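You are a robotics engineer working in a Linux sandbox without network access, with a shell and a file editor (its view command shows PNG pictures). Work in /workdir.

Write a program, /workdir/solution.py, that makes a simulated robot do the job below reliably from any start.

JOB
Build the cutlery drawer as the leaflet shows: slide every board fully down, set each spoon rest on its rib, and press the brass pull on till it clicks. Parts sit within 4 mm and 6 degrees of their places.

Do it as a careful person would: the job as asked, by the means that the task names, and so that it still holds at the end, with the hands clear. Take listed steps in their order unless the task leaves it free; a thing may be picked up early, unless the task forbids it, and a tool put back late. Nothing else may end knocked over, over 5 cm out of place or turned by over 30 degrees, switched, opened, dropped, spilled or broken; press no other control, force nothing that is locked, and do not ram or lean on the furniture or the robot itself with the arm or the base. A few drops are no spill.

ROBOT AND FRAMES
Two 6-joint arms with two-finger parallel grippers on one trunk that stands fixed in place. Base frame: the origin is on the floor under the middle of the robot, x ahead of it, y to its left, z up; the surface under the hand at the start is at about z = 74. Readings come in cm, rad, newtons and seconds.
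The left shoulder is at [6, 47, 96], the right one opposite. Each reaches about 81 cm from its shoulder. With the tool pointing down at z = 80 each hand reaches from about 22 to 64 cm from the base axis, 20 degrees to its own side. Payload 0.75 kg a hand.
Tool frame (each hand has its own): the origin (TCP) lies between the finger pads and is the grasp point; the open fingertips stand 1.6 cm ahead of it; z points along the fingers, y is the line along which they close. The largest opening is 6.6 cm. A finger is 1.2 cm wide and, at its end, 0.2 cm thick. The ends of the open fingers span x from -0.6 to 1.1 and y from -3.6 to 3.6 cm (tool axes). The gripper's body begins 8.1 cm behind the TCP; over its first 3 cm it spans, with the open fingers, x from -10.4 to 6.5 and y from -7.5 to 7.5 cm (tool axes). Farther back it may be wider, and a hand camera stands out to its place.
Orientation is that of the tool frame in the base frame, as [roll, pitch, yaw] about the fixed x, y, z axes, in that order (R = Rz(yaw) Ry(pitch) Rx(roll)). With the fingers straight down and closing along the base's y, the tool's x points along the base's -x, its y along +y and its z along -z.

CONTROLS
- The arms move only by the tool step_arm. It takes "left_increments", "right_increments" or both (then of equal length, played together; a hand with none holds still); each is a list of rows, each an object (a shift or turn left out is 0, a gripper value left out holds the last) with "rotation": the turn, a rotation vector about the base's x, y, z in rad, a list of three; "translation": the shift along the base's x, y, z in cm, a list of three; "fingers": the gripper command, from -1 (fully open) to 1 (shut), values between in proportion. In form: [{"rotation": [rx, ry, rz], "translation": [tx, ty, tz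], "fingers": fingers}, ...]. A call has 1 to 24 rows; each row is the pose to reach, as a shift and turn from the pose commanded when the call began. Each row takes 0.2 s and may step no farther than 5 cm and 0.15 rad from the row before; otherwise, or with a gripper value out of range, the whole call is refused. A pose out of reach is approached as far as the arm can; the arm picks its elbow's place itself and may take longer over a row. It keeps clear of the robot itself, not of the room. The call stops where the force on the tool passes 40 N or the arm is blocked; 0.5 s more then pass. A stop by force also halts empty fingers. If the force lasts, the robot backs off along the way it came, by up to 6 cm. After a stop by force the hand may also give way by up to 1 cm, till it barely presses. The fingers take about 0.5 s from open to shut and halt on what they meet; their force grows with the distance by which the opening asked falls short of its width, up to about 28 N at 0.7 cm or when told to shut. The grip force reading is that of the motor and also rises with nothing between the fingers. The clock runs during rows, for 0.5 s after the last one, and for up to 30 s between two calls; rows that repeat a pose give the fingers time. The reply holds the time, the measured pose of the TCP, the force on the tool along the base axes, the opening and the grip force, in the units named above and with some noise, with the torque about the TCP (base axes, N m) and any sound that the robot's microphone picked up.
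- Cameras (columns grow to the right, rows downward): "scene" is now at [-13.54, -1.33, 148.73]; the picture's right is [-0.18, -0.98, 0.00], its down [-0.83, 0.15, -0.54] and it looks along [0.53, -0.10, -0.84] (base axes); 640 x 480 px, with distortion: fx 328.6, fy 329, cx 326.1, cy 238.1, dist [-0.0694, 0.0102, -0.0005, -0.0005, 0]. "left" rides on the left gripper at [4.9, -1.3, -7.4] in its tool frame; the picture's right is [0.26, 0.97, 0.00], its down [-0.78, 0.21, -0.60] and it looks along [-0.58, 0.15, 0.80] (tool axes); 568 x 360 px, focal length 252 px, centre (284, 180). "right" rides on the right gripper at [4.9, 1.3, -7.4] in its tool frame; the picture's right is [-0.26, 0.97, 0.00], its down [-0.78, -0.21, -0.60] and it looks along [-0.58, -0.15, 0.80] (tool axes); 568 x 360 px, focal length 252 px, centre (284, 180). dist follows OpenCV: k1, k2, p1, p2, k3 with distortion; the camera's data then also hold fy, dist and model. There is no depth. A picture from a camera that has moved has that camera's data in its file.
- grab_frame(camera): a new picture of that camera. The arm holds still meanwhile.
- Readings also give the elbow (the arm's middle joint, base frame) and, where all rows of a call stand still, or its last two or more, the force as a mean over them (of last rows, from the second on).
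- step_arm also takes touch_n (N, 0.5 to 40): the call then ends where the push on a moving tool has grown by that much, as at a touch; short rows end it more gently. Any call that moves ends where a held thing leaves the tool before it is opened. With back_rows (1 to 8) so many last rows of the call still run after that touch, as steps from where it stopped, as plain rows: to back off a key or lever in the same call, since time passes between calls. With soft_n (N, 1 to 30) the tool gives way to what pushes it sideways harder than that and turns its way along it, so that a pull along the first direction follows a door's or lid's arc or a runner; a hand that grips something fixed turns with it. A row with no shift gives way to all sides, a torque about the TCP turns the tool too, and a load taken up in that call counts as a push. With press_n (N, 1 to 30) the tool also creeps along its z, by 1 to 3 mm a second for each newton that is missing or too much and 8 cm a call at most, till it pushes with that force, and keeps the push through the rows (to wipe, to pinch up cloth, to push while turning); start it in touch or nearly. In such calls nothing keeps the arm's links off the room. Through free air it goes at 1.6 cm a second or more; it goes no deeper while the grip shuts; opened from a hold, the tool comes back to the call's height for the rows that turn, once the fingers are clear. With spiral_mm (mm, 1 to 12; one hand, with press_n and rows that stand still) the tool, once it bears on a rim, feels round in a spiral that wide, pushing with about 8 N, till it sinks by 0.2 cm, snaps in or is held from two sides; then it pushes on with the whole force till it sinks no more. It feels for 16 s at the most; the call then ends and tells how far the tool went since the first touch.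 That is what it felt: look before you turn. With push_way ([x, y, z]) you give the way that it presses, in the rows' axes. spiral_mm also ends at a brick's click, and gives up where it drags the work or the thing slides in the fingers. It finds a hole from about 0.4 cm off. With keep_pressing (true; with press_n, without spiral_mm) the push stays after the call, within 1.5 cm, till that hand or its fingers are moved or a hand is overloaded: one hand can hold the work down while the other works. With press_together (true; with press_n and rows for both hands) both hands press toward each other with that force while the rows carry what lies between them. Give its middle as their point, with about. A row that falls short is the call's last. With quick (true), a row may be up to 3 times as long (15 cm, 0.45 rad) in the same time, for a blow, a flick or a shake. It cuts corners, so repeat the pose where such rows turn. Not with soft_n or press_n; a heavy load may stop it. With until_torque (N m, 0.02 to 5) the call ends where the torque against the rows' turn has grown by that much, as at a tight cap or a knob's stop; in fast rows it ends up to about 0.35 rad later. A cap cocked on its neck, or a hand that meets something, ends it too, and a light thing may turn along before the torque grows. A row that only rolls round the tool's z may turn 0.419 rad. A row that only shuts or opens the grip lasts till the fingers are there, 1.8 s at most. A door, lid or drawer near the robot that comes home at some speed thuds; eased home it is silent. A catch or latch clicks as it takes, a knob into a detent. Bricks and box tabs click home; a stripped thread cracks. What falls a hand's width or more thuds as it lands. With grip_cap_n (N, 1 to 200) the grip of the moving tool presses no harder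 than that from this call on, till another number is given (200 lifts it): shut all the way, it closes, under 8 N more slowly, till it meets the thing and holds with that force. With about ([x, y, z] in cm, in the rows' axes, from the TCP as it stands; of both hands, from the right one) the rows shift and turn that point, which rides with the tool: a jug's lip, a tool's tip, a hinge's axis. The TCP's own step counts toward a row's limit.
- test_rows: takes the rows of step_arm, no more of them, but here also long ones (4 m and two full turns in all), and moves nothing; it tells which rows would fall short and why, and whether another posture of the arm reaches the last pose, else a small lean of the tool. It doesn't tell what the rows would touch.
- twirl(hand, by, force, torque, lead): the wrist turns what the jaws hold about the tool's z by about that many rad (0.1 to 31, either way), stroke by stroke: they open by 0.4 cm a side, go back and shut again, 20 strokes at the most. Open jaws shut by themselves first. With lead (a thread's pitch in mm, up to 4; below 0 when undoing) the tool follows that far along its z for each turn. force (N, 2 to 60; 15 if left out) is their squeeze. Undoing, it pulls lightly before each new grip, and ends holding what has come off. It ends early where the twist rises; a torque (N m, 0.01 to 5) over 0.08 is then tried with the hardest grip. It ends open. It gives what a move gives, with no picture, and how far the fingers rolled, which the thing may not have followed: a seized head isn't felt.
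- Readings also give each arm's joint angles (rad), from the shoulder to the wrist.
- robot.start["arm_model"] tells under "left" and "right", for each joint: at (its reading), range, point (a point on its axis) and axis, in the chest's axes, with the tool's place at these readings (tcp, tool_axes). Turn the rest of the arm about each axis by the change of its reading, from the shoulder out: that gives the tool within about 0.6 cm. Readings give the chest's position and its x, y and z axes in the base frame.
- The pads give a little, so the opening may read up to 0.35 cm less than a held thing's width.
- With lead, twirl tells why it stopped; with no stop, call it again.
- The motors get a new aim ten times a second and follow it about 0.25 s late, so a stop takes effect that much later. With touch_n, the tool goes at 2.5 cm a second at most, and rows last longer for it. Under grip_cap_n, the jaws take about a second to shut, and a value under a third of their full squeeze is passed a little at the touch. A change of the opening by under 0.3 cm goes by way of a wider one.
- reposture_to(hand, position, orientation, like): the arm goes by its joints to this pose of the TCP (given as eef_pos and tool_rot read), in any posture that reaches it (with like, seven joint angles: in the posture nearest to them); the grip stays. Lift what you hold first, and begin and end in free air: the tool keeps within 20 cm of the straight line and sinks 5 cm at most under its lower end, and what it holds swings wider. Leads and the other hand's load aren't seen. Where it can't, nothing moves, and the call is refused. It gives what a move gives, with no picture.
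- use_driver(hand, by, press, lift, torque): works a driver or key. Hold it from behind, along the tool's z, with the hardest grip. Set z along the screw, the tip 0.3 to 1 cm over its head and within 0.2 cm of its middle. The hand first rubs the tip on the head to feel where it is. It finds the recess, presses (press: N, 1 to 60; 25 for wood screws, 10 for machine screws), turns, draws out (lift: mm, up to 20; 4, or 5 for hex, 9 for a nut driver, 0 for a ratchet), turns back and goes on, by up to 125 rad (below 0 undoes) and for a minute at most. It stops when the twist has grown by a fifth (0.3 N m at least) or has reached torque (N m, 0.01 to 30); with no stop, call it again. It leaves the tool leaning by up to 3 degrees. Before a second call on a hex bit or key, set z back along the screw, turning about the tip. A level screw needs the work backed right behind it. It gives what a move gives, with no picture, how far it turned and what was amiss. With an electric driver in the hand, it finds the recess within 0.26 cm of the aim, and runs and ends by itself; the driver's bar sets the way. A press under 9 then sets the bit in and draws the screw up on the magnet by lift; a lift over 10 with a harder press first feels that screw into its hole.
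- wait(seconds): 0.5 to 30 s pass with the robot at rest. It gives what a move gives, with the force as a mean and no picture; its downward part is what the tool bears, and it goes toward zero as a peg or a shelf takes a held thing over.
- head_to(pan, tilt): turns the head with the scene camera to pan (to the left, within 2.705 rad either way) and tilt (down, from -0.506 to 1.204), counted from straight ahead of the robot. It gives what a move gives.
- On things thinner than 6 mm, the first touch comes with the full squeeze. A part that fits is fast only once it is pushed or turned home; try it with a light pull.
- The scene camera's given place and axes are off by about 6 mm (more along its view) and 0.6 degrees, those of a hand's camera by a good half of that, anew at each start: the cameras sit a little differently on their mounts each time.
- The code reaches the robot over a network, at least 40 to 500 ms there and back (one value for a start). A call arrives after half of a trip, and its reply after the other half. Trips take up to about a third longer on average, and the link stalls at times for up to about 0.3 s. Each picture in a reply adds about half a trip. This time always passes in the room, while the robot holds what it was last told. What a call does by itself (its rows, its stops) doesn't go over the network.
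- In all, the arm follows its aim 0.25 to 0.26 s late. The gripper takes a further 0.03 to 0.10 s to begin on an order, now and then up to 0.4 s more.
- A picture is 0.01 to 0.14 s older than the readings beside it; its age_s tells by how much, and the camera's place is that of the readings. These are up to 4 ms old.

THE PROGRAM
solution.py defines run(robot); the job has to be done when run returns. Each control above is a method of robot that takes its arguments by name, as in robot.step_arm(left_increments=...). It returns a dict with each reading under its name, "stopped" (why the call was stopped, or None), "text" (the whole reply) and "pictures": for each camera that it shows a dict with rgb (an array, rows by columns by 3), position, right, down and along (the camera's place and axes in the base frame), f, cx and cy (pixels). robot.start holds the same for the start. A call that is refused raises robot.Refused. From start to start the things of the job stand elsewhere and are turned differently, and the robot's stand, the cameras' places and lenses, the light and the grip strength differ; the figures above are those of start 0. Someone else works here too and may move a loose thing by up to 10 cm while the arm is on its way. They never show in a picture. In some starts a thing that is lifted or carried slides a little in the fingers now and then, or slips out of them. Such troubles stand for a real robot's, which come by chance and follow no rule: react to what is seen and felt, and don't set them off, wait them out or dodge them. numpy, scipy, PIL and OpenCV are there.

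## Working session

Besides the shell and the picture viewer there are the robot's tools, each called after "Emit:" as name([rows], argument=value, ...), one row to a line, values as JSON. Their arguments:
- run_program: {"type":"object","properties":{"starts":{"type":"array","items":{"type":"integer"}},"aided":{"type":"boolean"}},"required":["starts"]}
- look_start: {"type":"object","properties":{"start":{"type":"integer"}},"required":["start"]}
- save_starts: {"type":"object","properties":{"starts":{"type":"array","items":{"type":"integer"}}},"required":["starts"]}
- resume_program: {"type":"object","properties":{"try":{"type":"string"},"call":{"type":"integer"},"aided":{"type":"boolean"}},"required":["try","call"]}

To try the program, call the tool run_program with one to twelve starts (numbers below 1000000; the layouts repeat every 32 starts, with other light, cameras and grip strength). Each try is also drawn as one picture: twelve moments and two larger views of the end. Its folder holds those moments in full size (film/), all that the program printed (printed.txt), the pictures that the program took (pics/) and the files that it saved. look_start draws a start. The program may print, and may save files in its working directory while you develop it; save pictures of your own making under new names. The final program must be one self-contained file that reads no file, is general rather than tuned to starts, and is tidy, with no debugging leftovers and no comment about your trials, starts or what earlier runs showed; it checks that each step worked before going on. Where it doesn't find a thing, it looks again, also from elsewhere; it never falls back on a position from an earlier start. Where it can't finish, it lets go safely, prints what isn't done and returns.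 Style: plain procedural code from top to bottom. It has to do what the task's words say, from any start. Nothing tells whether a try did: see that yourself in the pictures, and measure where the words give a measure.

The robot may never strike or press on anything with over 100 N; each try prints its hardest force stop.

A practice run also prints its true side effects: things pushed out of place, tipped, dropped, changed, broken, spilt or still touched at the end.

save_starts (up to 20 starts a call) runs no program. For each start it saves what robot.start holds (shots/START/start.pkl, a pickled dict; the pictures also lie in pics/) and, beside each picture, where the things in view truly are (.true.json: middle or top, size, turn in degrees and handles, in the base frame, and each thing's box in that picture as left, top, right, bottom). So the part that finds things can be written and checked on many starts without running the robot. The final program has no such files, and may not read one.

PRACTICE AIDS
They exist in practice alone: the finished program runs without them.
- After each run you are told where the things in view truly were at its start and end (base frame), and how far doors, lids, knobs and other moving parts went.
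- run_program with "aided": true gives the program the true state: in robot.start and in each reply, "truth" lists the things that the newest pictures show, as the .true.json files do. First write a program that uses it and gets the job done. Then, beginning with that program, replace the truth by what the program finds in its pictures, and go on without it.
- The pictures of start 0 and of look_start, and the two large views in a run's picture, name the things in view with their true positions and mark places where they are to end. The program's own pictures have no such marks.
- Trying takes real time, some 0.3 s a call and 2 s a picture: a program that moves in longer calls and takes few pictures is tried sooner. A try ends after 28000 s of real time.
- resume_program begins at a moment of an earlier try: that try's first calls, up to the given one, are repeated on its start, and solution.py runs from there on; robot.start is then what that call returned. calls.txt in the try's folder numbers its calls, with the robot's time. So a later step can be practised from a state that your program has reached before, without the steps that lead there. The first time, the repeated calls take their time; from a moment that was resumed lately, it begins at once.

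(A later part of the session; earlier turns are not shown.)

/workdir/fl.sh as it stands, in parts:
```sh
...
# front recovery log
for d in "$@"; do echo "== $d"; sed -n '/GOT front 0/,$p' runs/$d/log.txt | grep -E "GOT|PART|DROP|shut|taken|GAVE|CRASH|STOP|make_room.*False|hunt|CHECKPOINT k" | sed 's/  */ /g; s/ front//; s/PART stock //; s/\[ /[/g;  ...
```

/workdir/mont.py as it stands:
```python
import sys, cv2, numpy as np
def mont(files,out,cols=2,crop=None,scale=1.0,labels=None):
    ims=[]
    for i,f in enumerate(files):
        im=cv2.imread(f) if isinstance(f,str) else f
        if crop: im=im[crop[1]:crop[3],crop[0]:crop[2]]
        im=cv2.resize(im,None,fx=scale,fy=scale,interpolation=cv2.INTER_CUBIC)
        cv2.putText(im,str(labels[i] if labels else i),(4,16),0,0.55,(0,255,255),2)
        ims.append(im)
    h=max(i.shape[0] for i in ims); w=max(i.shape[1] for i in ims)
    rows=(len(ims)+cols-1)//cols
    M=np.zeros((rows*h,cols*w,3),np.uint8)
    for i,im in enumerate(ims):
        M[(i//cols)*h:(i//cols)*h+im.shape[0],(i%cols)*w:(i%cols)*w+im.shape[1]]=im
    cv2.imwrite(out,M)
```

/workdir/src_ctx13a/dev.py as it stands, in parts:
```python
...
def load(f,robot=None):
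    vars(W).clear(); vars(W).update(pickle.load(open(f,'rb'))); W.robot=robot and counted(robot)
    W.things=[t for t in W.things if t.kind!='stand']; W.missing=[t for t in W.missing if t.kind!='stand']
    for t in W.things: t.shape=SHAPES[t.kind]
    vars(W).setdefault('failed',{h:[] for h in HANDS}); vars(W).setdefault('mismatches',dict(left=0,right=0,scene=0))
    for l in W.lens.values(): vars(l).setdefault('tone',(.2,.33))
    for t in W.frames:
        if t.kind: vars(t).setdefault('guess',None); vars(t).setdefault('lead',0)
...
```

```bash
cd /workdir; tail -n 1 /tmp/u.txt; tail -n 1 /tmp/d.txt; for d in $(grep -l "DROP [a-z]" runs/037*/log.txt); do echo "== $d"; grep -E "GOT|PART|GAVE|CRASH" $d | sed 's/  */ /g; s/PART stock //; s/\[ /[/g; s/ real.*//' | cut -d' ' -f2- | cut -c1-130 | awk '/^GOT/{printf "%s %s| ", $2,$3; next} {print}' ; done | cut -c1-170
```

```text
{True: 35, False: 2}
{True: 36, False: 1}
== runs/037_start33/log.txt
end board| end board est [42.4 28.1 76.4] up [0.08 0.07 0.99] False False true ([40.8, 29.2, 78.8], 32)
GAVE UP end board
pull 0| pull est [53. -19.7 74.5] up [0.01 0.34 0.94] True True true ([52.4, -20.4, 74.7], 21)
pull est [52.8 -19.9 74.9] up [-0.01 -0. 1. ] True True true ([52.4, -20.3, 74.8], 0)
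pull 1| pull est [61.4 -21.2 74.7] up [0.02 0.36 0.93] True True true ([60.7, -21.8, 74.7], 21)
pull est [61. -21.3 74.9] up [-0.01 -0.03 1. ] True True true ([60.5, -21.8, 74.8], 0)
pull est [61. -21.4 74.9] up [-0.01 -0.03 1. ] True True true ([60.5, -21.8, 74.8], 0)
pull 2| pull est [58.9 -14.5 74.8] up [-0.01 0.01 1. ] True True true ([58.3, -14.9, 74.8], 0)
spoon rest| spoon rest est [58.2 -40.5 75.3] up [0. -0.02 1. ] True True true ([57.4, -41.0, 75.3], 0)
spoon rest est [52.4 -50. 75.3] up [0.01 0. 1. ] True True true ([51.6, -50.3, 75.3], 0)
spoon rest| spoon rest est [60.3 -41. 75.3] up [0. -0. 1.] True True true ([59.6, -41.4, 75.3], 0)
spoon rest| spoon rest est [64.1 -41.8 75.3] up [0. -0.01 1. ] True True true ([63.4, -42.1, 75.3], 0)
== runs/037_start34/log.txt
long divider| long divider est [41.6 16.8 87.5] up [-0.01 0.03 1. ] False False true ([39.5, 24.2, 79.7], 90)
GAVE UP long divider
spoon rest| spoon rest est [40.7 -43.9 75. ] up [0.01 1. 0.02] True True true ([40.1, -44.5, 75.2], 90)
spoon rest est [41. -57. 75.3] up [-0. 0. 1.] True True true ([40.4, -57.2, 75.3], 0)
spoon rest| spoon rest est [46.4 -44. 75.1] up [-0.01 1. -0. ] True True true ([45.8, -44.4, 75.2], 90)
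spoon rest est [46.3 -44.1 75.2] up [-0.01 1. 0.01] True True true ([45.8, -44.4, 75.2], 90)
spoon rest est [46.3 -44. 75.2] up [-0.01 1. 0. ] True True true ([45.8, -44.4, 75.2], 90)
spoon rest est [46.3 -44. 75.2] up [-0.01 1. -0. ] True True true ([45.8, -44.4, 75.2], 90)
spoon rest est [46.3 -44. 75.2] up [-0.01 1. -0. ] True True true ([45.8, -44.4, 75.2], 90)
spoon rest est [46.3 -44. 75.2] up [-0. 1. 0.] True True true ([45.8, -44.4, 75.2], 90)
spoon rest est [46.3 -44. 75.2] up [-0. 1. 0.01] True True true ([45.8, -44.4, 75.2], 90)
spoon rest est [46.3 -44. 75.2] up [-0. 1. 0.01] True True true ([45.8, -44.4, 75.2], 90)
== runs/037_start35/log.txt
cross divider| cross divider est [41.7 -30. 77. ] up [-0. 0.04 1. ] True True true ([42.3, -30.0, 77.0], 0)
cross divider| cross divider est [40.6 -28. 77.7] up [0.11 0.03 0.99] True True true ([41.1, -27.9, 77.6], 7)
cross divider| cross divider est [65.9 7.8 75.1] up [-0.03 1. 0.02] True True true ([37.3, -14.1, 80.7], 19)
pull 0| pull est [49.2 -22.4 74.6] up [0.03 -0.03 1. ] True True true ([49.3, -22.4, 74.8], 0)
pull est [49. -22.8 74.6] up [0.02 -0.04 1. ] True True true ([49.3, -22.4, 74.8], 0)
pull 1| pull est [46.5 -26. 75. ] up [-0.05 0.06 -1. ] True True true ([46.8, -26.0, 75.0], 176)
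pull est [46.5 -26. 75. ] up [-0.05 0.06 -1. ] True True true ([46.8, -26.0, 75.0], 176)
pull est [46.6 -26. 75. ] up [-0.05 0.06 -1. ] True True true ([46.8, -26.0, 75.0], 176)
pull est [46.6 -26. 75. ] up [-0.05 0.06 -1. ] True True true ([46.8, -26.0, 75.0], 176)
pull est [46.6 -25.9 75. ] up [-0.05 0.06 -1. ] True True true ([46.8, -26.0, 75.0], 176)
pull est [46.6 -25.9 75. ] up [-0.05 0.06 -1. ] True True true ([46.8, -26.0, 75.0], 176)
pull est [46.6 -25.9 75. ] up [-0.05 0.06 -1. ] True True true ([46.8, -26.0, 75.0], 176)
pull est [46.6 -25.9 75. ] up [-0.05 0.06 -1. ] True True true ([46.8, -26.0, 75.0], 176)
pull est [46.6 -25.9 75. ] up [-0.05 0.06 -1. ] True True true ([46.8, -26.0, 75.0], 176)
GAVE UP pull
== runs/037_start36/log.txt
end board| end board est [44.5 27.5 74.5] up [-0.03 1. -0.01] False False true ([42.3, 27.1, 79.8], 90)
GAVE UP end board
spoon rest| spoon rest est [38.1 -57.2 73.2] up [0.03 0.08 1. ] True True true ([37.8, -56.8, 75.3], 0)
spoon rest est [37.7 -56.6 75.1] up [0. 0.02 1. ] True True true ([37.8, -56.8, 75.3], 0)
spoon rest| spoon rest est [44.9 -52.3 75.3] up [0. 0.01 1. ] True True true ([45.4, -52.7, 75.3], 0)
spoon rest| spoon rest est [45.3 -51.5 75.3] up [-0. 0. 1.] True True true ([45.7, -51.7, 75.3], 0)
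pull 0| pull est [28.6 -19.6 74.7] up [-0.04 0.34 0.94] True True true ([29.0, -19.7, 74.7], 21)
pull est [28.7 -19.4 74.7] up [0. -0.01 1. ] True True true ([29.1, -19.5, 74.8], 0)
pull est [28.7 -19.4 74.7] up [0.01 -0.02 1. ] True True true ([29.1, -19.5, 74.8], 0)
== runs/037_start38/log.txt
cross divider| cross divider est [42.1 -30.6 77. ] up [0. -0.02 1. ] True True true ([42.6, -29.9, 77.0], 0)
cross divider| cross divider est [42.2 -28.1 77.7] up [0.11 -0.01 0.99] True True true ([42.7, -27.6, 77.7], 7)
cross divider| cross divider est [42.6 -24.3 75.6] up [-0.11 0.99 0.11] True True true ([43.1, -23.7, 75.6], 87)
spoon rest| spoon rest est [30.5 -18.2 75. ] up [-0.01 -0.01 1. ] True True true ([30.6, -17.6, 75.3], 0)
spoon rest| spoon rest est [31.3 -16.6 75.1] up [-0. 1. -0.01] True True true ([31.7, -16.3, 75.2], 90)
spoon rest est [31.4 -16.7 75.1] up [-0. 1. -0.01] True True true ([31.7, -16.3, 75.2], 90)
spoon rest est [31.4 -16.7 75.1] up [-0. 1. -0.01] True True true ([31.7, -16.3, 75.2], 90)
spoon rest est [31.4 -16.7 75.1] up [-0. 1. 0.] True True true ([31.7, -16.3, 75.2], 90)
spoon rest est [31.4 -16.7 75.1] up [-0. 1. 0.] True True true ([31.7, -16.3, 75.2], 90)
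spoon rest est [31.4 -16.7 75.1] up [-0. 1. 0.] True True true ([31.7, -16.3, 75.2], 90)
spoon rest est [31.4 -16.7 75.1] up [-0. 1. 0.] True True true ([31.7, -16.3, 75.2], 90)
spoon rest est [31.4 -16.7 75.1] up [-0. 1. 0.] True True true ([31.7, -16.3, 75.2], 90)
spoon rest est [31.4 -16.7 75.1] up [-0. 1. 0.] True True true ([31.7, -16.3, 75.2], 90)
GAVE UP spoon rest
GAVE UP pull
== runs/037_start45/log.txt
end board| end board est [40.3 36.3 77.8] up [0. 0.03 1. ] True True true ([39.7, 36.5, 77.6], 0)
end board| end board est [43.8 29.6 79. ] up [0. -0.01 1. ] True True true ([43.3, 29.9, 79.0], 0)
end board est [43.8 29.6 79.1] up [0. -0.01 1. ] True True true ([43.3, 29.9, 79.0], 0)
end board est [43.8 29.5 79.1] up [0. -0. 1.] True True true ([43.3, 29.9, 79.0], 0)
end board est [43.8 29.6 79.1] up [0. -0. 1.] True True true ([43.3, 29.9, 79.0], 0)
end board est [43.8 29.5 79.1] up [0. 0. 1.] True True true ([43.3, 29.9, 79.0], 0)
end board est [43.8 29.5 79.1] up [0. 0. 1.] True True true ([43.3, 29.9, 79.0], 0)
end board est [43.8 29.5 79.1] up [0. 0. 1.] True True true ([43.3, 29.9, 79.0], 0)
end board est [43.8 29.5 79.1] up [0. 0. 1.] True True true ([43.3, 29.9, 79.0], 0)
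end board est [43.9 29.5 79.1] up [0. 0.01 1. ] True True true ([43.3, 29.9, 79.0], 0)
GAVE UP end board
pull 0| pull est [39.3 -54.7 74.7] up [0.01 0.35 0.94] True True true ([39.3, -54.3, 74.7], 21)
pull est [39.6 -54.5 74.7] up [0.05 -0.02 1. ] True True true ([39.4, -54.3, 74.8], 0)
pull 1| pull est [39.8 -53.5 74.7] up [-0.01 -0.01 1. ] True True true ([39.8, -53.4, 74.8], 0)
pull 2| pull est [37.3 -46.6 74.9] up [0. 0.02 -1. ] True True true ([37.2, -46.3, 74.8], 180)
== runs/037_start49/log.txt
long divider| long divider est [43.5 16.4 75.1] up [0.01 0.97 -0.22] True True true ([43.5, 17.0, 75.4], 120)
long divider est [43.8 16.3 75.1] up [0.01 0.97 -0.23] True True true ([43.5, 17.0, 75.4], 120)
long divider est [43.8 16.4 75.1] up [0. 0.97 -0.24] True True true ([43.5, 17.0, 75.4], 120)
long divider est [43.9 14.6 74.4] up [0.01 1. -0.06] True True true ([44.0, 15.3, 74.3], 90)
long divider est [44. 14.6 74.4] up [0.01 1. -0.05] True True true ([44.0, 15.3, 74.3], 90)
long divider est [44. 14.6 74.4] up [0. 1. -0.05] True True true ([44.0, 15.3, 74.3], 90)
long divider est [44. 14.6 74.4] up [0. 1. -0.05] True True true ([44.0, 15.3, 74.3], 90)
long divider est [44.1 14.6 74.4] up [0. 1. -0.05] True True true ([44.0, 15.3, 74.3], 90)
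long divider est [44.1 14.7 74.4] up [0. 1. -0.05] True True true ([44.0, 15.3, 74.3], 90)
GAVE UP long divider
pull 0| pull est [52.6 -47.6 74.6] up [0. 0.34 0.94] True True true ([53.3, -46.9, 74.7], 21)
pull est [52.2 -47.7 74.8] up [-0.01 0.01 1. ] True True true ([53.1, -46.8, 74.8], 0)
pull est [51.2 -56.6 74.8] up [-0. -0. 1.] True True true ([52.1, -55.8, 74.7], 21)
pull 1| pull est [51.9 -55.1 74.7] up [-0. 0.38 0.92] True True true ([52.8, -54.3, 74.7], 21)
== runs/037_start50/log.txt
cross divider| cross divider est [42.7 -23.2 76.3] up [0. 0.03 1. ] True True true ([42.7, -23.1, 76.4], 0)
cross divider| cross divider est [44. -24.4 74.2] up [-0.01 1. -0. ] True True true ([43.9, -24.4, 74.3], 90)
cross divider est [44. -24.5 74.2] up [-0. 1. 0.] True True true ([43.9, -24.4, 74.3], 90)
cross divider est [44. -24.5 74.2] up [-0. 1. 0.01] True True true ([43.9, -24.4, 74.3], 90)
cross divider| cross divider est [35. 5.5 88.6] up [0.19 0.54 0.82] False False true ([36.2, 6.0, 75.7], 91)
spoon rest| spoon rest est [35.8 -45.3 75.3] up [-0.03 0.01 -1. ] True True true ([35.8, -45.2, 75.3], 180)
spoon rest est [35.8 -45.2 75.2] up [-0.04 0.01 -1. ] True True true ([35.8, -45.2, 75.3], 180)
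spoon rest est [35.8 -45.3 75.2] up [-0.04 0.01 -1. ] True True true ([35.8, -45.2, 75.3], 180)
spoon rest est [35.8 -45.3 75.2] up [-0.04 0.01 -1. ] True True true ([35.8, -45.2, 75.3], 180)
spoon rest est [35.8 -45.2 75.2] up [-0.04 0.01 -1. ] True True true ([35.8, -45.2, 75.3], 180)
spoon rest est [35.8 -45.2 75.2] up [-0.04 0.01 -1. ] True True true ([35.8, -45.2, 75.3], 180)
spoon rest est [35.8 -45.2 75.2] up [-0.04 0.01 -1. ] True True true ([35.8, -45.2, 75.3], 180)
```

```bash
cd /workdir; for d in runs/0[0-3]*/; do f=$d/log.txt; [ -f $f ] || continue; if grep -q "left the tool" $f; then n=$(grep -n "left the tool" $f | head -1 | cut -d: -f1); echo "$d $(head -$n $f | grep WAY | tail -1 | cut -c1-50) | $(sed -n ${n}p $f | cut -c1-50) | $(head -$n $f | tail -2 | head -1 | cut -c1-40) | $(tail -1 $f | cut -c1-80)"; fi; done; for r in $(ls runs | sed 's/_start.*//' | uniq); do echo -n "$r:$(ls -d runs/${r}_* | wc -l)/$(cat runs/${r}_*/log.txt 2>/dev/null | grep -c ' WAY ') "; done
```

```text
runs/032_start8/ [2854] WAY front right 0 [ 0.   0.  -1.   3.   0.  | [2865] STOP stopped in row 13 (right hand): the he | [2861]   look#1280 right F90 P99 S89 E84 | [3123] END [('front', [0]), ('pull', [0])]
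runs/033_start136/ [396] WAY end board left 0 [ 0.   0.  -1.  -1.7  0 | [409] STOP stopped in row 10 (left hand): the held | [405]   look#193 left E86 L97 L95 L98 s0 | [1276] END [('end board', [0]), ('long divider', [0, 1, 2]), ('cross divider', [
runs/034_start182/ [1907] WAY front right 0 [ 0.   0.  -1.   0.   0.  | [1964] STOP stopped in row 15 (right hand): the he | [1958]  put_front<put_in x 0.8 y 0.5 -0. | [2089] END []
runs/034_start186/ [578] WAY long divider left 1 [ 0.16  0.   -0.99   | [593] STOP stopped in row 8 (left hand): the held  | [593] pick  -> True cpu 0.3 | [2204] END [('front', [0]), ('pull', [0])]
runs/034_start188/ [581] WAY long divider left 2 [-0.31  0.   -0.95   | [594] STOP stopped in row 6 (left hand): the held  | [594] pick  -> True cpu 0.3 | [1625] END []
runs/036_start0/  | [336] STOP stopped in row 6 (right hand): the held | [333]   shut 1.88 grip [11.2  2.1  4.6]  | [449] RESULT 1 False real 400
runs/036_start1/  | [229] STOP stopped in row 8 (right hand): the held | [229] pick  -> True cpu 0.4 | [360] RESULT 1 False real 324
runs/036_start12/  | [421] STOP stopped in row 9 (right hand): the held | [421]   shut 1.84 grip [-11.2   2.1   4. | [483] RESULT 1 False real 406
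runs/036_start15/  | [234] STOP stopped in row 9 (right hand): the held | [234] pick  -> True cpu 0.4 | [335] RESULT 1 False real 325
runs/036_start4/  | [360] STOP stopped in row 7 (right hand): the held | [360] pick  -> True cpu 0.4 | [475] RESULT 1 False real 423
runs/036_start7/  | [294] STOP stopped in row 5 (right hand): the held | [294] pick  -> True cpu 0.6 | [360] RESULT 1 False real 338
runs/037_start7/  | [252] STOP stopped in row 10 (right hand): the hel | [252]   shut 1.46 grip [-3.   0.   7.9]  | [660] RESULT 1 True real 1028
runs/038_start215/ [162] WAY end board left 0 [ 0.   0.  -1.  -1.7  0 | [172] STOP stopped in row 9 (left hand): the held  | [168]   look#58 left E89 E97 L97 L95 s1. | [1831] END []
002:1/0 004:1/0 005:1/0 006:1/0 007:3/0 008:2/0 009:1/0 010:1/0 011:1/0 012:1/0 013:2/0 014:1/0 015:1/0 016:2/0 017:1/0 018:1/0 019:3/0 020:1/0 021:3/0 022:3/11 023:2/0 024:3/0 025:2/0 026:3/12 027:1/1 028:6/35 029:6/8 030:6/6 031:3/40 032:12/156 033:12/121 034:12/164 035:6/0 036:6/0 037:12/42 038:12/166 039:12/0 040:12/12 041:9/95 042:10/112 
```

```bash
cd /workdir; cat src/j_survey.py src/e_yfind.py
```

```text
# ------------------------------------------------------------------ getting to know the scene

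WHOLE_TABLE = (20, 76, -68, 46)
CERTAIN = 0.11                 # the lead from which it is clear which way round a thing stands
FIRM = (0.03, 0.2)             # play in height and lean of what stands right on the table


def aim_head(pan, tilt):
    W.robot.head_to(pan=pan, tilt=tilt)
    picture = W.robot.grab_frame(camera='scene')['pictures']['scene']
    put(W.camera['scene'], None, camera_pose(picture), SCENE_MOUNT)
    return make_view('scene', picture['rgb'])


def list_things():
    W.shell = new_thing('shell')
    W.missing = [W.shell]
    for kind, slots in RACK_SLOTS.items():
        W.missing.append(new_thing(kind))
        for board, y in slots:
            put(new_thing(board), W.missing[-1], shift(0, y, 0.6), spread((0.3, 0.06, 0.03), (1, 0.1, 0.3)))
    W.missing += [new_thing(kind) for kind in ['leaflet', 'front', 'pull'] + ['spoon rest'] * 4]


def search(thing, view, area=WHOLE_TABLE, least=0.6, hints=()):
    """Searches a picture for a thing, in the ways in which it may stand or lie."""
    kind = thing.kind
    if kind in RACK_SLOTS:
        return find(thing, view, headings(12, 3), (30, 62, 8, 50) if kind == 'left rack' else (30, 62, -55, -12), FIRM, 0.5)
    if kind == 'leaflet':
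        return find(thing, view, [T @ LEAFLET_LEAN for T in headings(36, 3, -90)], (58, 84, -24, 18), (0.3, 2), 0.45)
    play = (1, 6) if thing.fallen else {'shell': FIRM, 'spoon rest': FIRM, 'pull': (0.5, 3)}.get(kind, (0.4, 1))
    found = find(thing, view, resting(kind, thing.fallen), area, play, 0.45 if kind == 'shell' else least, hints)
    thing.sure = found and kind in ('shell', 'spoon rest') and not thing.fallen and thing.share > 0.7 and thing.lead > 0.05
    return found


def peer(hand, point, distances, liking, margin=3):
    """Takes a picture of a point from the clear posture that is liked best."""
    joints = viewpoints(hand, np.array([point]), distances, 200)
    joints = joints[arm_room(hand, joints) > margin] if len(joints) else joints
    for q in sorted(joints, key=liking, reverse=True)[:4]:
        if travel(hand, q, 6.6):
            return take_view(hand)
    return None


def hand_near(point):
    hand = 'left' if point[1] > 0 else 'right'
    return OTHER[hand] if W.held[hand] else hand


def eye_at(hand, q):
    return (tool_at(hand, q) @ W.camera[hand].T)[:3, 3]


def calibrate_arm(hand):
    """Finds the offsets of an arm's joints from looks at the things, with the forearm rolled this way and that."""
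    wanted, done = [thing for thing in movables() if thing.sure or thing is W.shell], 0
    point, arm = place(W.shell)[:3, 3] * [1, 0.5, 1] - [0, 10 * MIRROR[hand], 0], W.arm[hand]
    arm.T, W.cov[arm.at], W.cov[:, arm.at], W.mismatches[hand] = np.zeros(6), 0, 0, 0
    W.cov[arm.at, arm.at] = np.diag(JOINT_OFFSETS ** 2)

    def liking(q):
        return np.log(1 + len(edges_in_view(hand, q, wanted)[2].uv)) - abs(q[3] - (0, 1, -1)[done])

    for _ in range(7):
        view = peer(hand, point, (30, 44), liking, 7)
        done += view is not None and fit_afresh(view, wanted, 0.66)
        if done == 3:
            break
    park(hand)
    return done > 0


def inspect(thing):
    """Looks at a thing from close by, till it is clear whether it is there and which way round it stands."""
    hits, misses, thing.lead = 0, 0, min(thing.lead, 0.03)
    for _ in range(6):
        T = place(thing)
        point, axis = carry(T, thing.shape.middle), T[:3, int(thing.shape.radius > 5)]
        hand = hand_near(point)

        def liking(q):
            sight = point - eye_at(hand, q)
            count = len(edges_in_view(hand, q, [thing])[2].uv)
            return 2.5 * np.log(1 + count) + 4 * min(abs(sight @ axis) / np.linalg.norm(sight), 0.75) + 0.3 * W.random.normal()

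        view = peer(hand, point, np.array([13, 22]) + thing.shape.radius, liking)
        if view is not None:
            match(view, [other for other in movables() if other.sure])
            found = search(thing, view, around(point, 7), 0.68, [T])
            hits, misses = hits + found, misses + (not found)
            if found and thing.lead >= CERTAIN and hits > misses + (thing.share < 0.8) or misses > hits + 1:
                break
    thing.sure = hits >= misses
    if not thing.sure:
        lose(thing)
    return thing.sure


def in_sight(eye, points):
    far = np.linalg.norm(points - eye, axis=1)
    return cast(bodies(), eye, (points - eye) / far[:, None])[0] > far


def hunt(thing):
    """Searches for a part with the hands' cameras: near where it is guessed to be, and where the head can't see."""
    points = np.pad(pixel_grid(W.table_edge - 2, -66, 76, 44, 2).reshape(-1, 2), ((0, 0), (0, 1)), constant_values=TABLE_Z + 0.5)
    points = points[room(np.pad(points, ((0, 0), (0, 1)))[:, None], obstacles(), 0) > 0]
    distances = cdist(points, points, 'chebyshev')
    chance = np.where((distances < 3) @ ~in_sight(place(W.camera['scene'])[:3, 3], points), 1, 0.1)
    if thing.guess is not None:
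        away = np.linalg.norm(points - thing.guess[:3, 3], axis=1)
        chance = chance / (1 + (away / 20) ** 2) + 5 * (away < 5)
    for _ in range(10):
        best = np.argmax(np.exp(-(distances / 8) ** 2) @ chance)
        hand, spot = hand_near(points[best]), np.flatnonzero(distances[best] < 11)
        view = peer(hand, points[best], np.array([22, 32]) + thing.shape.radius,
                    lambda q: in_sight(eye_at(hand, q), points[spot]) @ chance[spot])
        chance[spot] *= np.where(in_sight(eye_at(hand, true_joints(hand)), points[spot]), 0.05, 0.5)
        if view is not None:
            match(view, movables())
            if search(thing, view, around(points[best], 12), 0.65) and inspect(thing):
                return True
    thing.guess = None
    return False


def find_again(thing):
    """Searches for a thing that isn't where it was taken to be: first about where it last stood, at last as fallen over."""
    if thing in W.things:
        thing.guess = place(thing)
    lose(thing)
    for hand in HANDS:
        park(hand)
    view, thing.lead = take_view('scene'), 0.03
    match(view, movables())
    if thing.guess is not None:
        hints = [thing.guess @ shift(x) for x in (-1.5, 0, 1.5)]
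        if search(thing, view, around(thing.guess[:3, 3], 15), hints=hints) and inspect(thing):
            return True
    if search(thing, view) and inspect(thing) or (thing.fallen or thing.shape.radius < 5) and hunt(thing):
        return True
    if thing.fallen or thing is W.shell:
        return False
    thing.fallen = True
    return find_again(thing)


def survey():
    """Finds all the things and the errors of both arms. Tells whether the work can begin."""
    for hand in HANDS:
        fit_afresh(make_view(hand, W.robot.start['pictures'][hand]['rgb']), [W.hand[hand]], 0.78)
    for hand in HANDS:
        park(hand)
    list_things()
    for pan, tilt in ((-0.15, 0.9), (0.1, 1.0), (-0.35, 1.0)):
        view = aim_head(pan, tilt)
        W.table_edge = table_edge(view)
        if movables():
            match(view, movables())
        for least in (0.75, 0.6):
            for thing in list(W.missing):
                search(thing, view, least=least if thing.kind == 'spoon rest' else 0.6)
        if not any(thing.kind in ('shell', *RACK_SLOTS) for thing in W.missing):
            break
    else:
        return False
    if not all([calibrate_arm(hand) for hand in HANDS]):
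        return False
    for thing in [thing for thing in W.things if not thing.sure]:
        inspect(thing)
    for thing in [thing for thing in W.missing if thing.kind not in FIXED]:
        find_again(thing)
    return W.shell in W.things
# ------------------------------------------------------------------ finding the things

DIRECTIONS = 12


def pixel_grid(left, top, right, bottom, stride):
    return np.stack(np.meshgrid(np.arange(left, right, stride), np.arange(top, bottom, stride)), -1).astype(float)


def evidence(view):
    """How well each pixel suits an edge of each direction, each material, and all but each material.

    What is known to be something else, and the picture's border, speak neither for nor against."""
    light = np.log(view.image.mean(2) + 15)
    slope, maps = (cv2.Sobel(light, cv2.CV_32F, 1, 0) + 1j * cv2.Sobel(light, cv2.CV_32F, 0, 1)) / 8, []
    for k in range(DIRECTIONS):
        turned = slope * np.exp(-2j * np.pi * k / DIRECTIONS)
        contrast = 3 * np.maximum(turned.real - np.abs(turned.imag), 0).astype(np.float32)
        maps.append(cv2.dilate(contrast ** 2 / (contrast ** 2 + 0.008), np.ones((3, 3))))
    maps = np.concatenate([maps, view.like.transpose(2, 0, 1), 1 - view.like.transpose(2, 0, 1)])
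    grid = pixel_grid(0, 0, *view.size, 2)
    material = cast(bodies(), view.T[:3, 3], pixel_rays(view, grid.reshape(-1, 2)))[1].reshape(grid.shape[:2])
    known = cv2.resize((material != TABLE).astype(np.uint8), view.size, interpolation=cv2.INTER_NEAREST)
    known[[0, -1]] = known[:, [0, -1]] = 1
    known = cv2.dilate(known, np.ones((3, 3))) > 0
    for material in (BRASS, GREEN):
        maps[DIRECTIONS + material, known] = np.maximum(maps[DIRECTIONS + material, known], 0.3)
    plain = [k for k in range(len(maps)) if k - DIRECTIONS not in (BRASS, GREEN)]
    maps[plain] = np.where(known, 0.35, maps[plain])
    return maps


def template(view, scene):
    """Points on the bodies' edges, on their faces and round them, with the map of evidence that each should suit."""
    corners = project(view, np.vstack([carry(T, shape.outline) for _, shape, T in scene]))[0]
    low, high = corners.min(0), corners.max(0)
    stride = max(1.0, (high - low).max() / 40)
    S = edge_samples(view, scene, [None], 2.5 * stride)
    plain = (np.abs(S.sign) > 0.2) & ~np.isin(S.material, (BRASS, GREEN)).any(1)
    heading = np.arctan2(S.normal[:, 1] * S.sign, S.normal[:, 0] * S.sign)[plain]
    alike = (np.cos(heading[:, None] - heading) ** 8).sum(1)
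    groups = [(S.points[plain], np.round(heading * DIRECTIONS / 2 / np.pi).astype(int) % DIRECTIONS, alike ** -0.8)]
    grid = pixel_grid(*(low - 5 * stride), *(high + 5 * stride), stride)
    rays = pixel_rays(view, grid.reshape(-1, 2))
    distance, material, _, who = cast(scene, view.T[:3, 3], rays)
    points = view.T[:3, 3] + rays * (distance - 3 * (who < 0))[:, None]
    main = np.bincount(material[who >= 0], minlength=2)[1:].argmax() + 1
    if main in (GREEN, WALNUT, BRASS, PAPER) and (material == main).sum() > 0.15 * (who >= 0).sum():
        inside = material == main
        away = ndimage.distance_transform_edt(who.reshape(grid.shape[:2]) < 0).ravel()
        for chosen, index in ((inside, main), ((away > 1.2) & (away < 2.5), len(ALBEDO) + main)):
            chosen = W.random.permutation(np.flatnonzero(chosen))[:50]
            groups.append((points[chosen], np.full(len(chosen), DIRECTIONS + index), np.ones(len(chosen))))
    groups = [(points, index, weights / weights.sum()) for points, index, weights in groups if len(index) > 3]
    points, index, weights = [np.concatenate(column) for column in zip(*groups)] or [None] * 3
    return (points, index, weights / len(groups)) if groups else None


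def likely_poses(view, parts, turns, area, count):
    """The poses in the area (x, x, y, y) at which the parts, each a shape and a pose, best suit the picture."""
    view.T = place(W.camera[view.name])
    maps, middle, found = evidence(view), np.array([np.mean(area[:2]), np.mean(area[2:]), TABLE_Z]), []
    size = parts[0][0].radius
    stride = np.linalg.norm(middle - view.T[:3, 3]) / view.K[0, 0] * (1.6 if size < 5 else 2.5)
    shifts = np.pad(pixel_grid(*np.array(area)[[0, 2, 1, 3]], stride).reshape(-1, 2) - middle[:2], ((0, 0), (0, 1)))
    seen_shifts = (shifts @ view.T[:3, :3]).astype(np.float32)
    for turn in turns:
        T = shift(*middle) @ turn
        marks = template(view, [(None, shape, T @ within) for shape, within in parts])
        if marks is None:
            continue
        c = project(view, marks[0])[1].astype(np.float32)
        depth = np.maximum(c[:, 2] + seen_shifts[:, 2:], 1)
        u, v = [((c[:, a] + seen_shifts[:, a:a + 1]) / depth * view.K[a, a] + view.K[a, 2] + 0.5).clip(0, view.size[a] - 1)
                for a in (0, 1)]
        score = maps[marks[1], v.astype(int), u.astype(int)] @ marks[2]
        for _ in range(count):
            best = score.argmax()
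            found.append((score[best], shift(*shifts[best]) @ T))
            score[np.linalg.norm(shifts - shifts[best], axis=1) < 2] = 0
    chosen = []
    for score, T in sorted(found, key=lambda entry: -entry[0]):
        if len(chosen) < count and all(np.linalg.norm(offset(T, U) * [1, 1, 1, 7, 7, 3]) > 2.5 for _, U in chosen):
            chosen.append((score, T))
    return chosen


def headings(span, stride, middle=0, z=0.0):
    return [pose(rot_z(a), (0, 0, z)) for a in np.radians(middle + np.arange(-span / 2, span / 2, stride))]


def lose(thing):
    W.things = [other for other in W.things if thing not in (other, other.parent)]
    if thing not in W.missing:
        W.missing.append(thing)


def suppose(thing, view, T, play):
    """Takes it that the thing is where the camera sees T, within this play (cm, degrees) of its height and lean."""
    put(thing, W.camera[view.name], inv(view.T) @ T, spread(0.5, 15))
    loosen(thing, spread((0, 0, 6), 0), inv(T) @ along(T[:3, 3], view.T[:3, 3]))
    attach(thing, None)
    constrain(thing, None, T, spread((50, 50, play[0]), (play[1], play[1], min(15, 45 / thing.shape.radius))), upright=True)


def turned_apart(kind, A, B):
    twin = rot_z(np.pi) if kind in EITHER_WAY else rot_y(np.pi * (kind == 'end board'))
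    return min(np.linalg.norm(offset(A, U)[3:]) for U in (B, B @ pose(twin)))


def shown(view, thing):
    """How much of a part the picture shows, in the part's own colour."""
    shape, scene = thing.shape, bodies()
    uv = project(view, carry(place(thing), shape.middle + W.random.uniform(-0.45, 0.45, (80, 3)) * (shape.high - shape.low)))[0]
    uv = uv[((uv > 0) & (uv < view.size)).all(1)]
    _, material, _, who = cast(scene, view.T[:3, 3], pixel_rays(view, uv))
    own = np.isin(who, [n for n, other in enumerate(W.things) if thing in (other, other.parent)])
    return view.like[uv[:, 1].astype(int), uv[:, 0].astype(int), material] @ own / 80


def is_plausible(view, thing, others):
    """Whether a thing, where it is taken to be, stays out of the others and shows well enough."""
    middle = np.r_[carry(place(thing), thing.shape.middle), 0]
    return thing.kind in FIXED or room(middle[None], others, 0) > 0.3 and shown(view, thing) > 0.27


def find(thing, view, turns, area, play, least, hints=()):
    """Searches the picture for the thing, together with the parts that stand in it. Tells whether it is there.

    Its lead tells by how much it suits the picture better than when turned otherwise; hinted poses carry it on."""
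    parts = [child for child in W.frames if child.parent is thing and child not in W.missing]
    things, missing, start = list(W.things), list(W.missing), snapshot()
    lose(thing)
    shapes, others = [(thing.shape, np.eye(4))] + [(part.shape, part.T) for part in parts], [
        (other.shape, place(other)) for other in movables()]
    likely = likely_poses(view, shapes, turns, area, 10 if thing.kind == 'pull' or thing.fallen else 6)
    W.things, results = W.things + [thing] + parts, []

    def try_pose(score, T):
        restore(start)
        view.T = place(W.camera[view.name])
        suppose(thing, view, T, play)
        wanted = parts + [thing] * (thing.kind not in FIXED)
        share, T = min(fit(view, wanted)[1] if wanted else score, 1.1), place(thing)
        score, hinted = score or share - 0.12, any(turned_apart(thing.kind, T, hint) < 0.25 for hint in hints)
        if share > 0 and is_plausible(view, thing, others):
            rank = (share + score) / 2 + hinted * thing.lead + (0.15 * np.log(view.found + 1) if wanted else 0)
            results.append(SimpleNamespace(score=score, value=(share + score) / 2, rank=rank, T=T, state=snapshot()))

    for candidate in [(score, T) for score, T in likely if score > max(likely[0][0] - 0.13, 0.45)] + [(0, T) for T in hints]:
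        try_pose(*candidate)
    for best in sorted(results, key=lambda result: result.rank)[-1:] * (thing.kind not in FIXED):
        for axis in np.eye(3)[2 * (best.T[2, 2] > 0.8):]:
            try_pose(best.score, best.T @ shift(*thing.shape.middle) @ pose(rot(np.pi * axis)) @ shift(*-thing.shape.middle))
    best = max(results, key=lambda result: result.rank, default=None)
    thing.share = best.value if best else 0
    if thing.share <= least:
        restore(start)
        W.things, W.missing = things, missing
        thing.guess = likely[0][1] if likely and thing.guess is None else thing.guess
        return False
    restore(best.state)
    thing.lead = min([0.12] + [best.rank - other.rank for other in results if turned_apart(thing.kind, best.T, other.T) > 0.25])
    W.missing.remove(thing)
    return True


def resting(kind, fallen):
    """The ways in which a part can stand on the table (the pull also tipped onto its lip) and, once fallen, lie on it."""
    shape, poses = SHAPES[kind], []
    turns = [np.eye(3)] + [rot_x(0.4)] * (kind == 'pull')
    turns += [rot_x(QUARTER), rot_x(-QUARTER), rot_x(np.pi), rot_y(QUARTER), rot_y(-QUARTER)] * fallen
    for R in turns:
        corners = (shape.outline - shape.middle) @ R.T
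        if R[2, 2] > 0.9 or np.ptp(corners[:, 2]) < 3.2 * np.ptp(corners[:, :2], axis=0).min():
            span = 180 if abs(R[2, 2]) > 0.9 and kind in EITHER_WAY else 360
            poses += [T @ pose(R, (0, 0, -corners[:, 2].min())) @ shift(*-shape.middle)
                      for T in headings(span, min(15, 80 / shape.radius))]
    return poses


def around(point, reach):
    return point[0] - reach, point[0] + reach, point[1] - reach, point[1] + reach


def table_edge(view):
    """From how far ahead the table is seen."""
    grid = pixel_grid(18, -45, 45, 45, 0.5)
    u, v = project(view, np.dstack([grid, np.full(grid.shape[:2], TABLE_Z)]))[0].astype(np.float32).transpose(2, 0, 1)
    table = cv2.remap(view.like[..., TABLE], u, v, cv2.INTER_LINEAR).mean(0)
    return grid[0, np.argmax(table > 0.6 * table.max()), 0]
```

```bash
cd /workdir; cat src/b_shapes.py; ls runs/037_start33/ck* runs/037_start34/ck* runs/037_start36/ck* runs/037_start45/ck* runs/037_start49/ck* runs/033_start136/ck*
```

```text
# ------------------------------------------------------------------ shapes
# Each part has its origin under its middle, x along its length and z up.

WOOD, RIB, STEEL, GREEN, WALNUT, BRASS, PAPER, ROBOT, TABLE = range(9)
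ALBEDO = np.array([1.0, 0.55, 0.6, 0.5, 0.3, 0.8, 1.4, 0.12, 0.68])


def block(lower, upper):
    """Planes round the convex block between two quadrangles."""
    lower, upper = np.array(lower, float), np.array(upper, float)
    middle = (lower + upper).mean(0) / 2
    faces = [lower, upper] + [np.array([lower[k - 1], lower[k], upper[k], upper[k - 1]]) for k in range(4)]
    planes = []
    for face in faces:
        normal = np.cross(face[2] - face[0], face[3] - face[1])
        normal *= np.sign(normal @ (face.mean(0) - middle)) / np.linalg.norm(normal)
        planes.append(np.r_[normal, normal @ face.mean(0)])
    return planes


def rectangle(x0, x1, y0, y1, z):
    return [(x0, y0, z), (x1, y0, z), (x1, y1, z), (x0, y1, z)]


def cuboid(x0, x1, y0, y1, z0, z1):
    return block(rectangle(x0, x1, y0, y1, z0), rectangle(x0, x1, y0, y1, z1))


def both(boxes, axis):
    """The boxes and their mirror images."""
    mirrored = [(*b[:2 * axis], -b[2 * axis + 1], -b[2 * axis], *b[2 * axis + 2:]) for b in boxes]
    return list(boxes) + mirrored


def corner_edges(full, grid):
    """All outer and inner edges of the filled cells of a grid."""
    edges, full = [], np.pad(full, 1).astype(int)
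    for a in range(3):
        b, c = (a + 1) % 3, (a + 2) % 3
        f = full.transpose(a, b, c)
        code = f[:, :-1, :-1] + 2 * f[:, 1:, :-1] + 4 * f[:, :-1, 1:] + 8 * f[:, 1:, 1:]
        code[~np.isin(code, (1, 2, 4, 8, 7, 11, 13, 14))] = 0
        for j, k in np.argwhere(code.any(0)):
            turns = np.flatnonzero(np.diff(code[:, j, k]))
            for first, last in zip(turns, turns[1:]):
                if code[first + 1, j, k]:
                    edge = np.zeros((2, 3))
                    edge[:, a], edge[:, b], edge[:, c] = grid[a][[first, last]], grid[b][j], grid[c][k]
                    edges.append(edge)
    return edges


def make_shape(pieces, materials, edges, boxes, grooves=()):
    boxes = np.array([b[:6] for b in boxes], float).reshape(-1, 3, 2)
    low, high = boxes[:, :, 0].min(0), boxes[:, :, 1].max(0)
    outline = []
    for box in boxes:
        ticks = [np.linspace(a, b, int((b - a) / 1.1) + 2) for a, b in box]
        points = np.stack(np.meshgrid(*ticks), -1).reshape(-1, 3)
        outline.append(points[((points == box[:, 0]) | (points == box[:, 1])).sum(1) >= 2])
    return SimpleNamespace(pieces=np.array(pieces, np.float32), materials=np.array(materials), boxes=boxes,
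                           edges=np.array(edges, float).reshape(-1, 2, 3), low=low, high=high,
                           grooves=np.array(grooves, float).reshape(-1, 3, 2), outline=np.vstack(outline),
                           middle=(low + high) / 2, radius=np.linalg.norm(high - low) / 2)


def solid(boxes, grooves=(), notches=()):
    """Shape made of boxes (x0, x1, y0, y1, z0, z1, material), with shadowy grooves and open notches cut out."""
    every = list(boxes) + list(grooves) + list(notches)
    grid = [np.unique(np.round([b[2 * a + k] for b in every for k in (0, 1)], 4)) for a in range(3)]
    centres = [(g[1:] + g[:-1]) / 2 for g in grid]
    cells = np.full([len(c) for c in centres], -1)
    for b in every:
        inside = [(centres[a] > b[2 * a]) & (centres[a] < b[2 * a + 1]) for a in range(3)]
        cells[np.ix_(*inside)] = b[6] if len(b) > 6 else -1
    edges, pieces, materials = corner_edges(cells >= 0, grid), [], []
    while (cells >= 0).any():
        low = np.argwhere(cells >= 0)[0]
        high, material = low + 1, cells[tuple(low)]
        for a in (2, 1, 0):
            while high[a] < cells.shape[a]:
                layer = [slice(*ends) for ends in zip(low, high)]
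                layer[a] = high[a]
                if (cells[tuple(layer)] != material).any():
                    break
                high[a] += 1
        cells[tuple(slice(*ends) for ends in zip(low, high))] = -1
        pieces.append(cuboid(*[grid[a][end[a]] for a in range(3) for end in (low, high)]))
        materials.append(material)
    return make_shape(pieces, materials, edges, boxes, grooves)


def spoon_rest():
    top = [(-2.3, 2.55), (-1.76, 2.6), (-1.2, 2.24), (-0.45, 1.97)]
    top += [(-x, z) for x, z in top[::-1]]
    pieces = [cuboid(*b) for b in both([(-2.3, 2.3, 0.35, 1.2, 0, 0.65)], 1)]
    edges = [[(x, -1.2, z), (x, 1.2, z)] for x, z in top if abs(x) > 1.5]
    for (xa, za), (xb, zb) in zip(top, top[1:]):
        roof = [(xa, -1.2, za), (xb, -1.2, zb), (xb, 1.2, zb), (xa, 1.2, za)]
        pieces.append(block(rectangle(xa, xb, -1.2, 1.2, 0.65), roof))
        edges += [roof[:2], roof[2:]]
    for s in (-1, 1):
        edges.append([(-2.3, 1.2 * s, 0), (2.3, 1.2 * s, 0)])
        for x in (-2.3, 2.3):
            face = [(x, 1.2 * s, 2.55), (x, 1.2 * s, 0), (x, 0.35 * s, 0), (x, 0.35 * s, 0.65)]
            edges += list(zip(face, face[1:]))
    return make_shape(pieces, [WALNUT] * len(pieces), edges, [(-2.3, 2.3, -1.2, 1.2, 0, 2.6)])


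def gripper(hand, opening):
    """The hand as it hides things from a camera, with the finger edges that its own camera sees."""
    pieces, edges = [], []
    for s in (-1, 1):
        tip, root = [rectangle(x0, x1, s * (opening / 2 + inner), s * (opening / 2 + outer), z)
                     for x0, x1, inner, outer, z in FINGER]
        pieces.append(block(root, tip))
        pieces.append(cuboid(-2.7, 3.0, s * (opening / 2 + 0.6), s * (opening / 2 + 2.6), -8.2, -4.2))
        tip, root = np.array(tip), np.array(root)
        edges += [[tip[k], tip[k] + 0.55 * (root[k] - tip[k])] for k in (0, 2)] + [tip[:2]]
    pieces += [cuboid(-2.6, 2.8, -7.5, 7.5, -10.9, -8.1), cuboid(-3.2, 3.2, -3.2, 3.2, -23, -10.9),
               cuboid(-11, -3, -2.4, 2.4, -15, -10.3)]
    y = 1.5 * MIRROR[hand]
    pieces.append(cuboid(4.7, 7.0, y - 1.1, y + 1.1, -9.2, -6.8))
    return make_shape(pieces, [ROBOT] * len(pieces), edges, [(-11, 7, -7.5, 7.5, -23, 1.6)])


FINGER = ((-0.31, 0.69, 0.0, 0.18, 1.62), (-2.74, 2.13, 0.67, 3.19, -5.4))       # tip and root: x, x, inner y, outer y, z
FLOOR_Z = 0.9
END_X, CROSS_X, LONG_X, RIB_X = (-15.95, 15.15), (3.825, 9.33), -0.4, -9.4
LONG_Y, RIB_Y = (-5.45, 0.0, 5.45), (-8.175, -2.725, 2.725, 8.175)
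SHAPES = {
    'shell': solid([(-17.4, 16.63, -10.59, 10.59, 0, FLOOR_Z, WOOD)]
                   + both([(-17.4, 16.63, 10.59, 11.81, 0, 7.01, WOOD), (16.63, 17.15, 11.0, 11.4, 2.4, 5.27, STEEL),
                           (17.15, 17.42, 10.52, 11.91, 2.4, 5.27, STEEL)], 1)
                   + [(RIB_X - 0.28, RIB_X + 0.28, y - 1.6, y + 1.6, FLOOR_Z, 1.5, RIB) for y in RIB_Y],
                   both([(x - w, x + w, 10.59, 11.1, FLOOR_Z, 7.01)
                         for x, w in zip(END_X + CROSS_X, (0.485, 0.485, 0.325, 0.325))], 1)),
    'end board': solid([(-11, 11, -0.458, 0.458, 0, 6.14, WOOD)],
                       [(x - 0.333, x + 0.333, -0.458, -0.06, 0, 6.14) for x in LONG_Y]),
    'long divider': solid([(-15.45, 15.45, -0.31, 0.31, 0, 4.84, WOOD)],
                          [(x - LONG_X - 0.32, x - LONG_X + 0.32, -0.31, 0.31, 2.47, 4.84) for x in CROSS_X]),
    'cross divider': solid([(-11, 11, -0.312, 0.312, 0, 4.8, WOOD)],
                           [(x - 0.32, x + 0.32, -0.312, 0.312, 0, 2.43) for x in LONG_Y]),
    'spoon rest': spoon_rest(),
    'front': solid([(-13.4, 13.4, -0.76, 0.76, 0, 8.36, GREEN)]
                   + both([(9.43, 13.0, 0.76, 0.8, 2.15, 5.08, STEEL), (10.23, 12.17, 0.76, 1.34, 1.86, 5.08, STEEL)], 0),
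                   both([(10.9, 11.5, 0.8, 1.34, 1.86, 5.0)], 0), [(-2.55, 2.55, -0.76, 0.76, 8.07, 8.36)]),
    'pull': solid([(-2.5, 2.5, -2.98, 0.98, 1.42, 1.6, BRASS), (-2.5, 2.5, -2.98, -2.78, 0.84, 1.42, BRASS)]
                  + both([(-2.5, 2.5, 0.78, 0.98, 0, 1.42, BRASS)], 1)),
    'left rack': solid([(-7.7, 7.7, -9.55, 10.45, 0, 0.6, WALNUT)] + both([(6.3, 7.7, -9.55, 10.45, 0.6, 2, WALNUT)], 0)),
    'right rack': solid([(-6.7, 6.7, -6.75, 6.05, 0, 0.6, WALNUT)] + both([(5.3, 6.7, -6.75, 6.05, 0.6, 2, WALNUT)], 0)
                        + [(-20.1, -13.7, 0.1, 4.4, 0, 0.4, WALNUT), (-19.9, -13.9, 1.55, 2.85, 0.4, 2.3, WALNUT)]),
    'leaflet': solid([(-21, 21, -0.2, 0.2, 0, 29.7, PAPER)]),
}
RACK_SLOTS = {'left rack': [('end board', 8.0), ('end board', 4.0), ('long divider', 0.0), ('long divider', -3.8),
                            ('long divider', -7.6)],
              'right rack': [('cross divider', 4.2), ('cross divider', 0.4)]}
LEAFLET_LEAN = pose(rot_x(np.radians(-26.5)))


runs/033_start136/ck_1.pkl
runs/033_start136/ck_1f0.pkl
runs/033_start136/ck_1f2.pkl
runs/033_start136/ck_1f3.pkl
runs/033_start136/ck_1f4.pkl
runs/033_start136/ck_1f5.pkl
runs/033_start136/ck_1f6.pkl
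runs/033_start136/ck_1f7.pkl
runs/033_start136/ck_s.pkl
runs/037_start33/ck_0f-1.pkl
runs/037_start33/ck_g0.pkl
runs/037_start33/ck_s.pkl
runs/037_start34/ck_0f-1.pkl
runs/037_start34/ck_g1.pkl
runs/037_start34/ck_s.pkl
runs/037_start36/ck_0f-1.pkl
runs/037_start36/ck_g0.pkl
runs/037_start36/ck_s.pkl
runs/037_start45/ck_0f-1.pkl
runs/037_start45/ck_g0.pkl
runs/037_start45/ck_s.pkl
runs/037_start49/ck_0f-1.pkl
runs/037_start49/ck_0f2.pkl
runs/037_start49/ck_g1.pkl
runs/037_start49/ck_s.pkl
```

```bash
cd /workdir; cat > t125.py <<'E'
import cv2,glob,sys,numpy as np
from mont import mont
# last scene picture before a checkpoint's call, cropped
ims=[];lab=[]
for a in sys.argv[1:]:
    run,tag=a.split(':')
    call=[int(l.split()[-1]) for l in open(f'runs/{run}/log.txt') if f'CHECKPOINT {tag} ' in l][-1]
    fs=sorted(glob.glob(f'runs/{run}/look*.pkl'))
    import pickle
    calls=[int(l.split('#')[1].split()[0]) for l in open(f'runs/{run}/log.txt') if 'look#' in l and ' scene' in l and int(l.split('#')[1].split()[0])<=call]
    import solution
    d=pickle.load(open(f'runs/{run}/look{calls[-1]:04d}.pkl','rb'))
    ims.append(cv2.resize(d['rgb'][110:330,40:360,::-1],None,fx=1.7,fy=1.7,interpolation=cv2.INTER_CUBIC)); lab.append(a)
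mont(ims,'v/a.png',3,labels=lab)
E
rm -f v/a.png; python t125.py 037_start33:g0 037_start34:g1 037_start36:g0 037_start45:g0 037_start49:g1 033_start136:1f7
```

```text
(no output)
```

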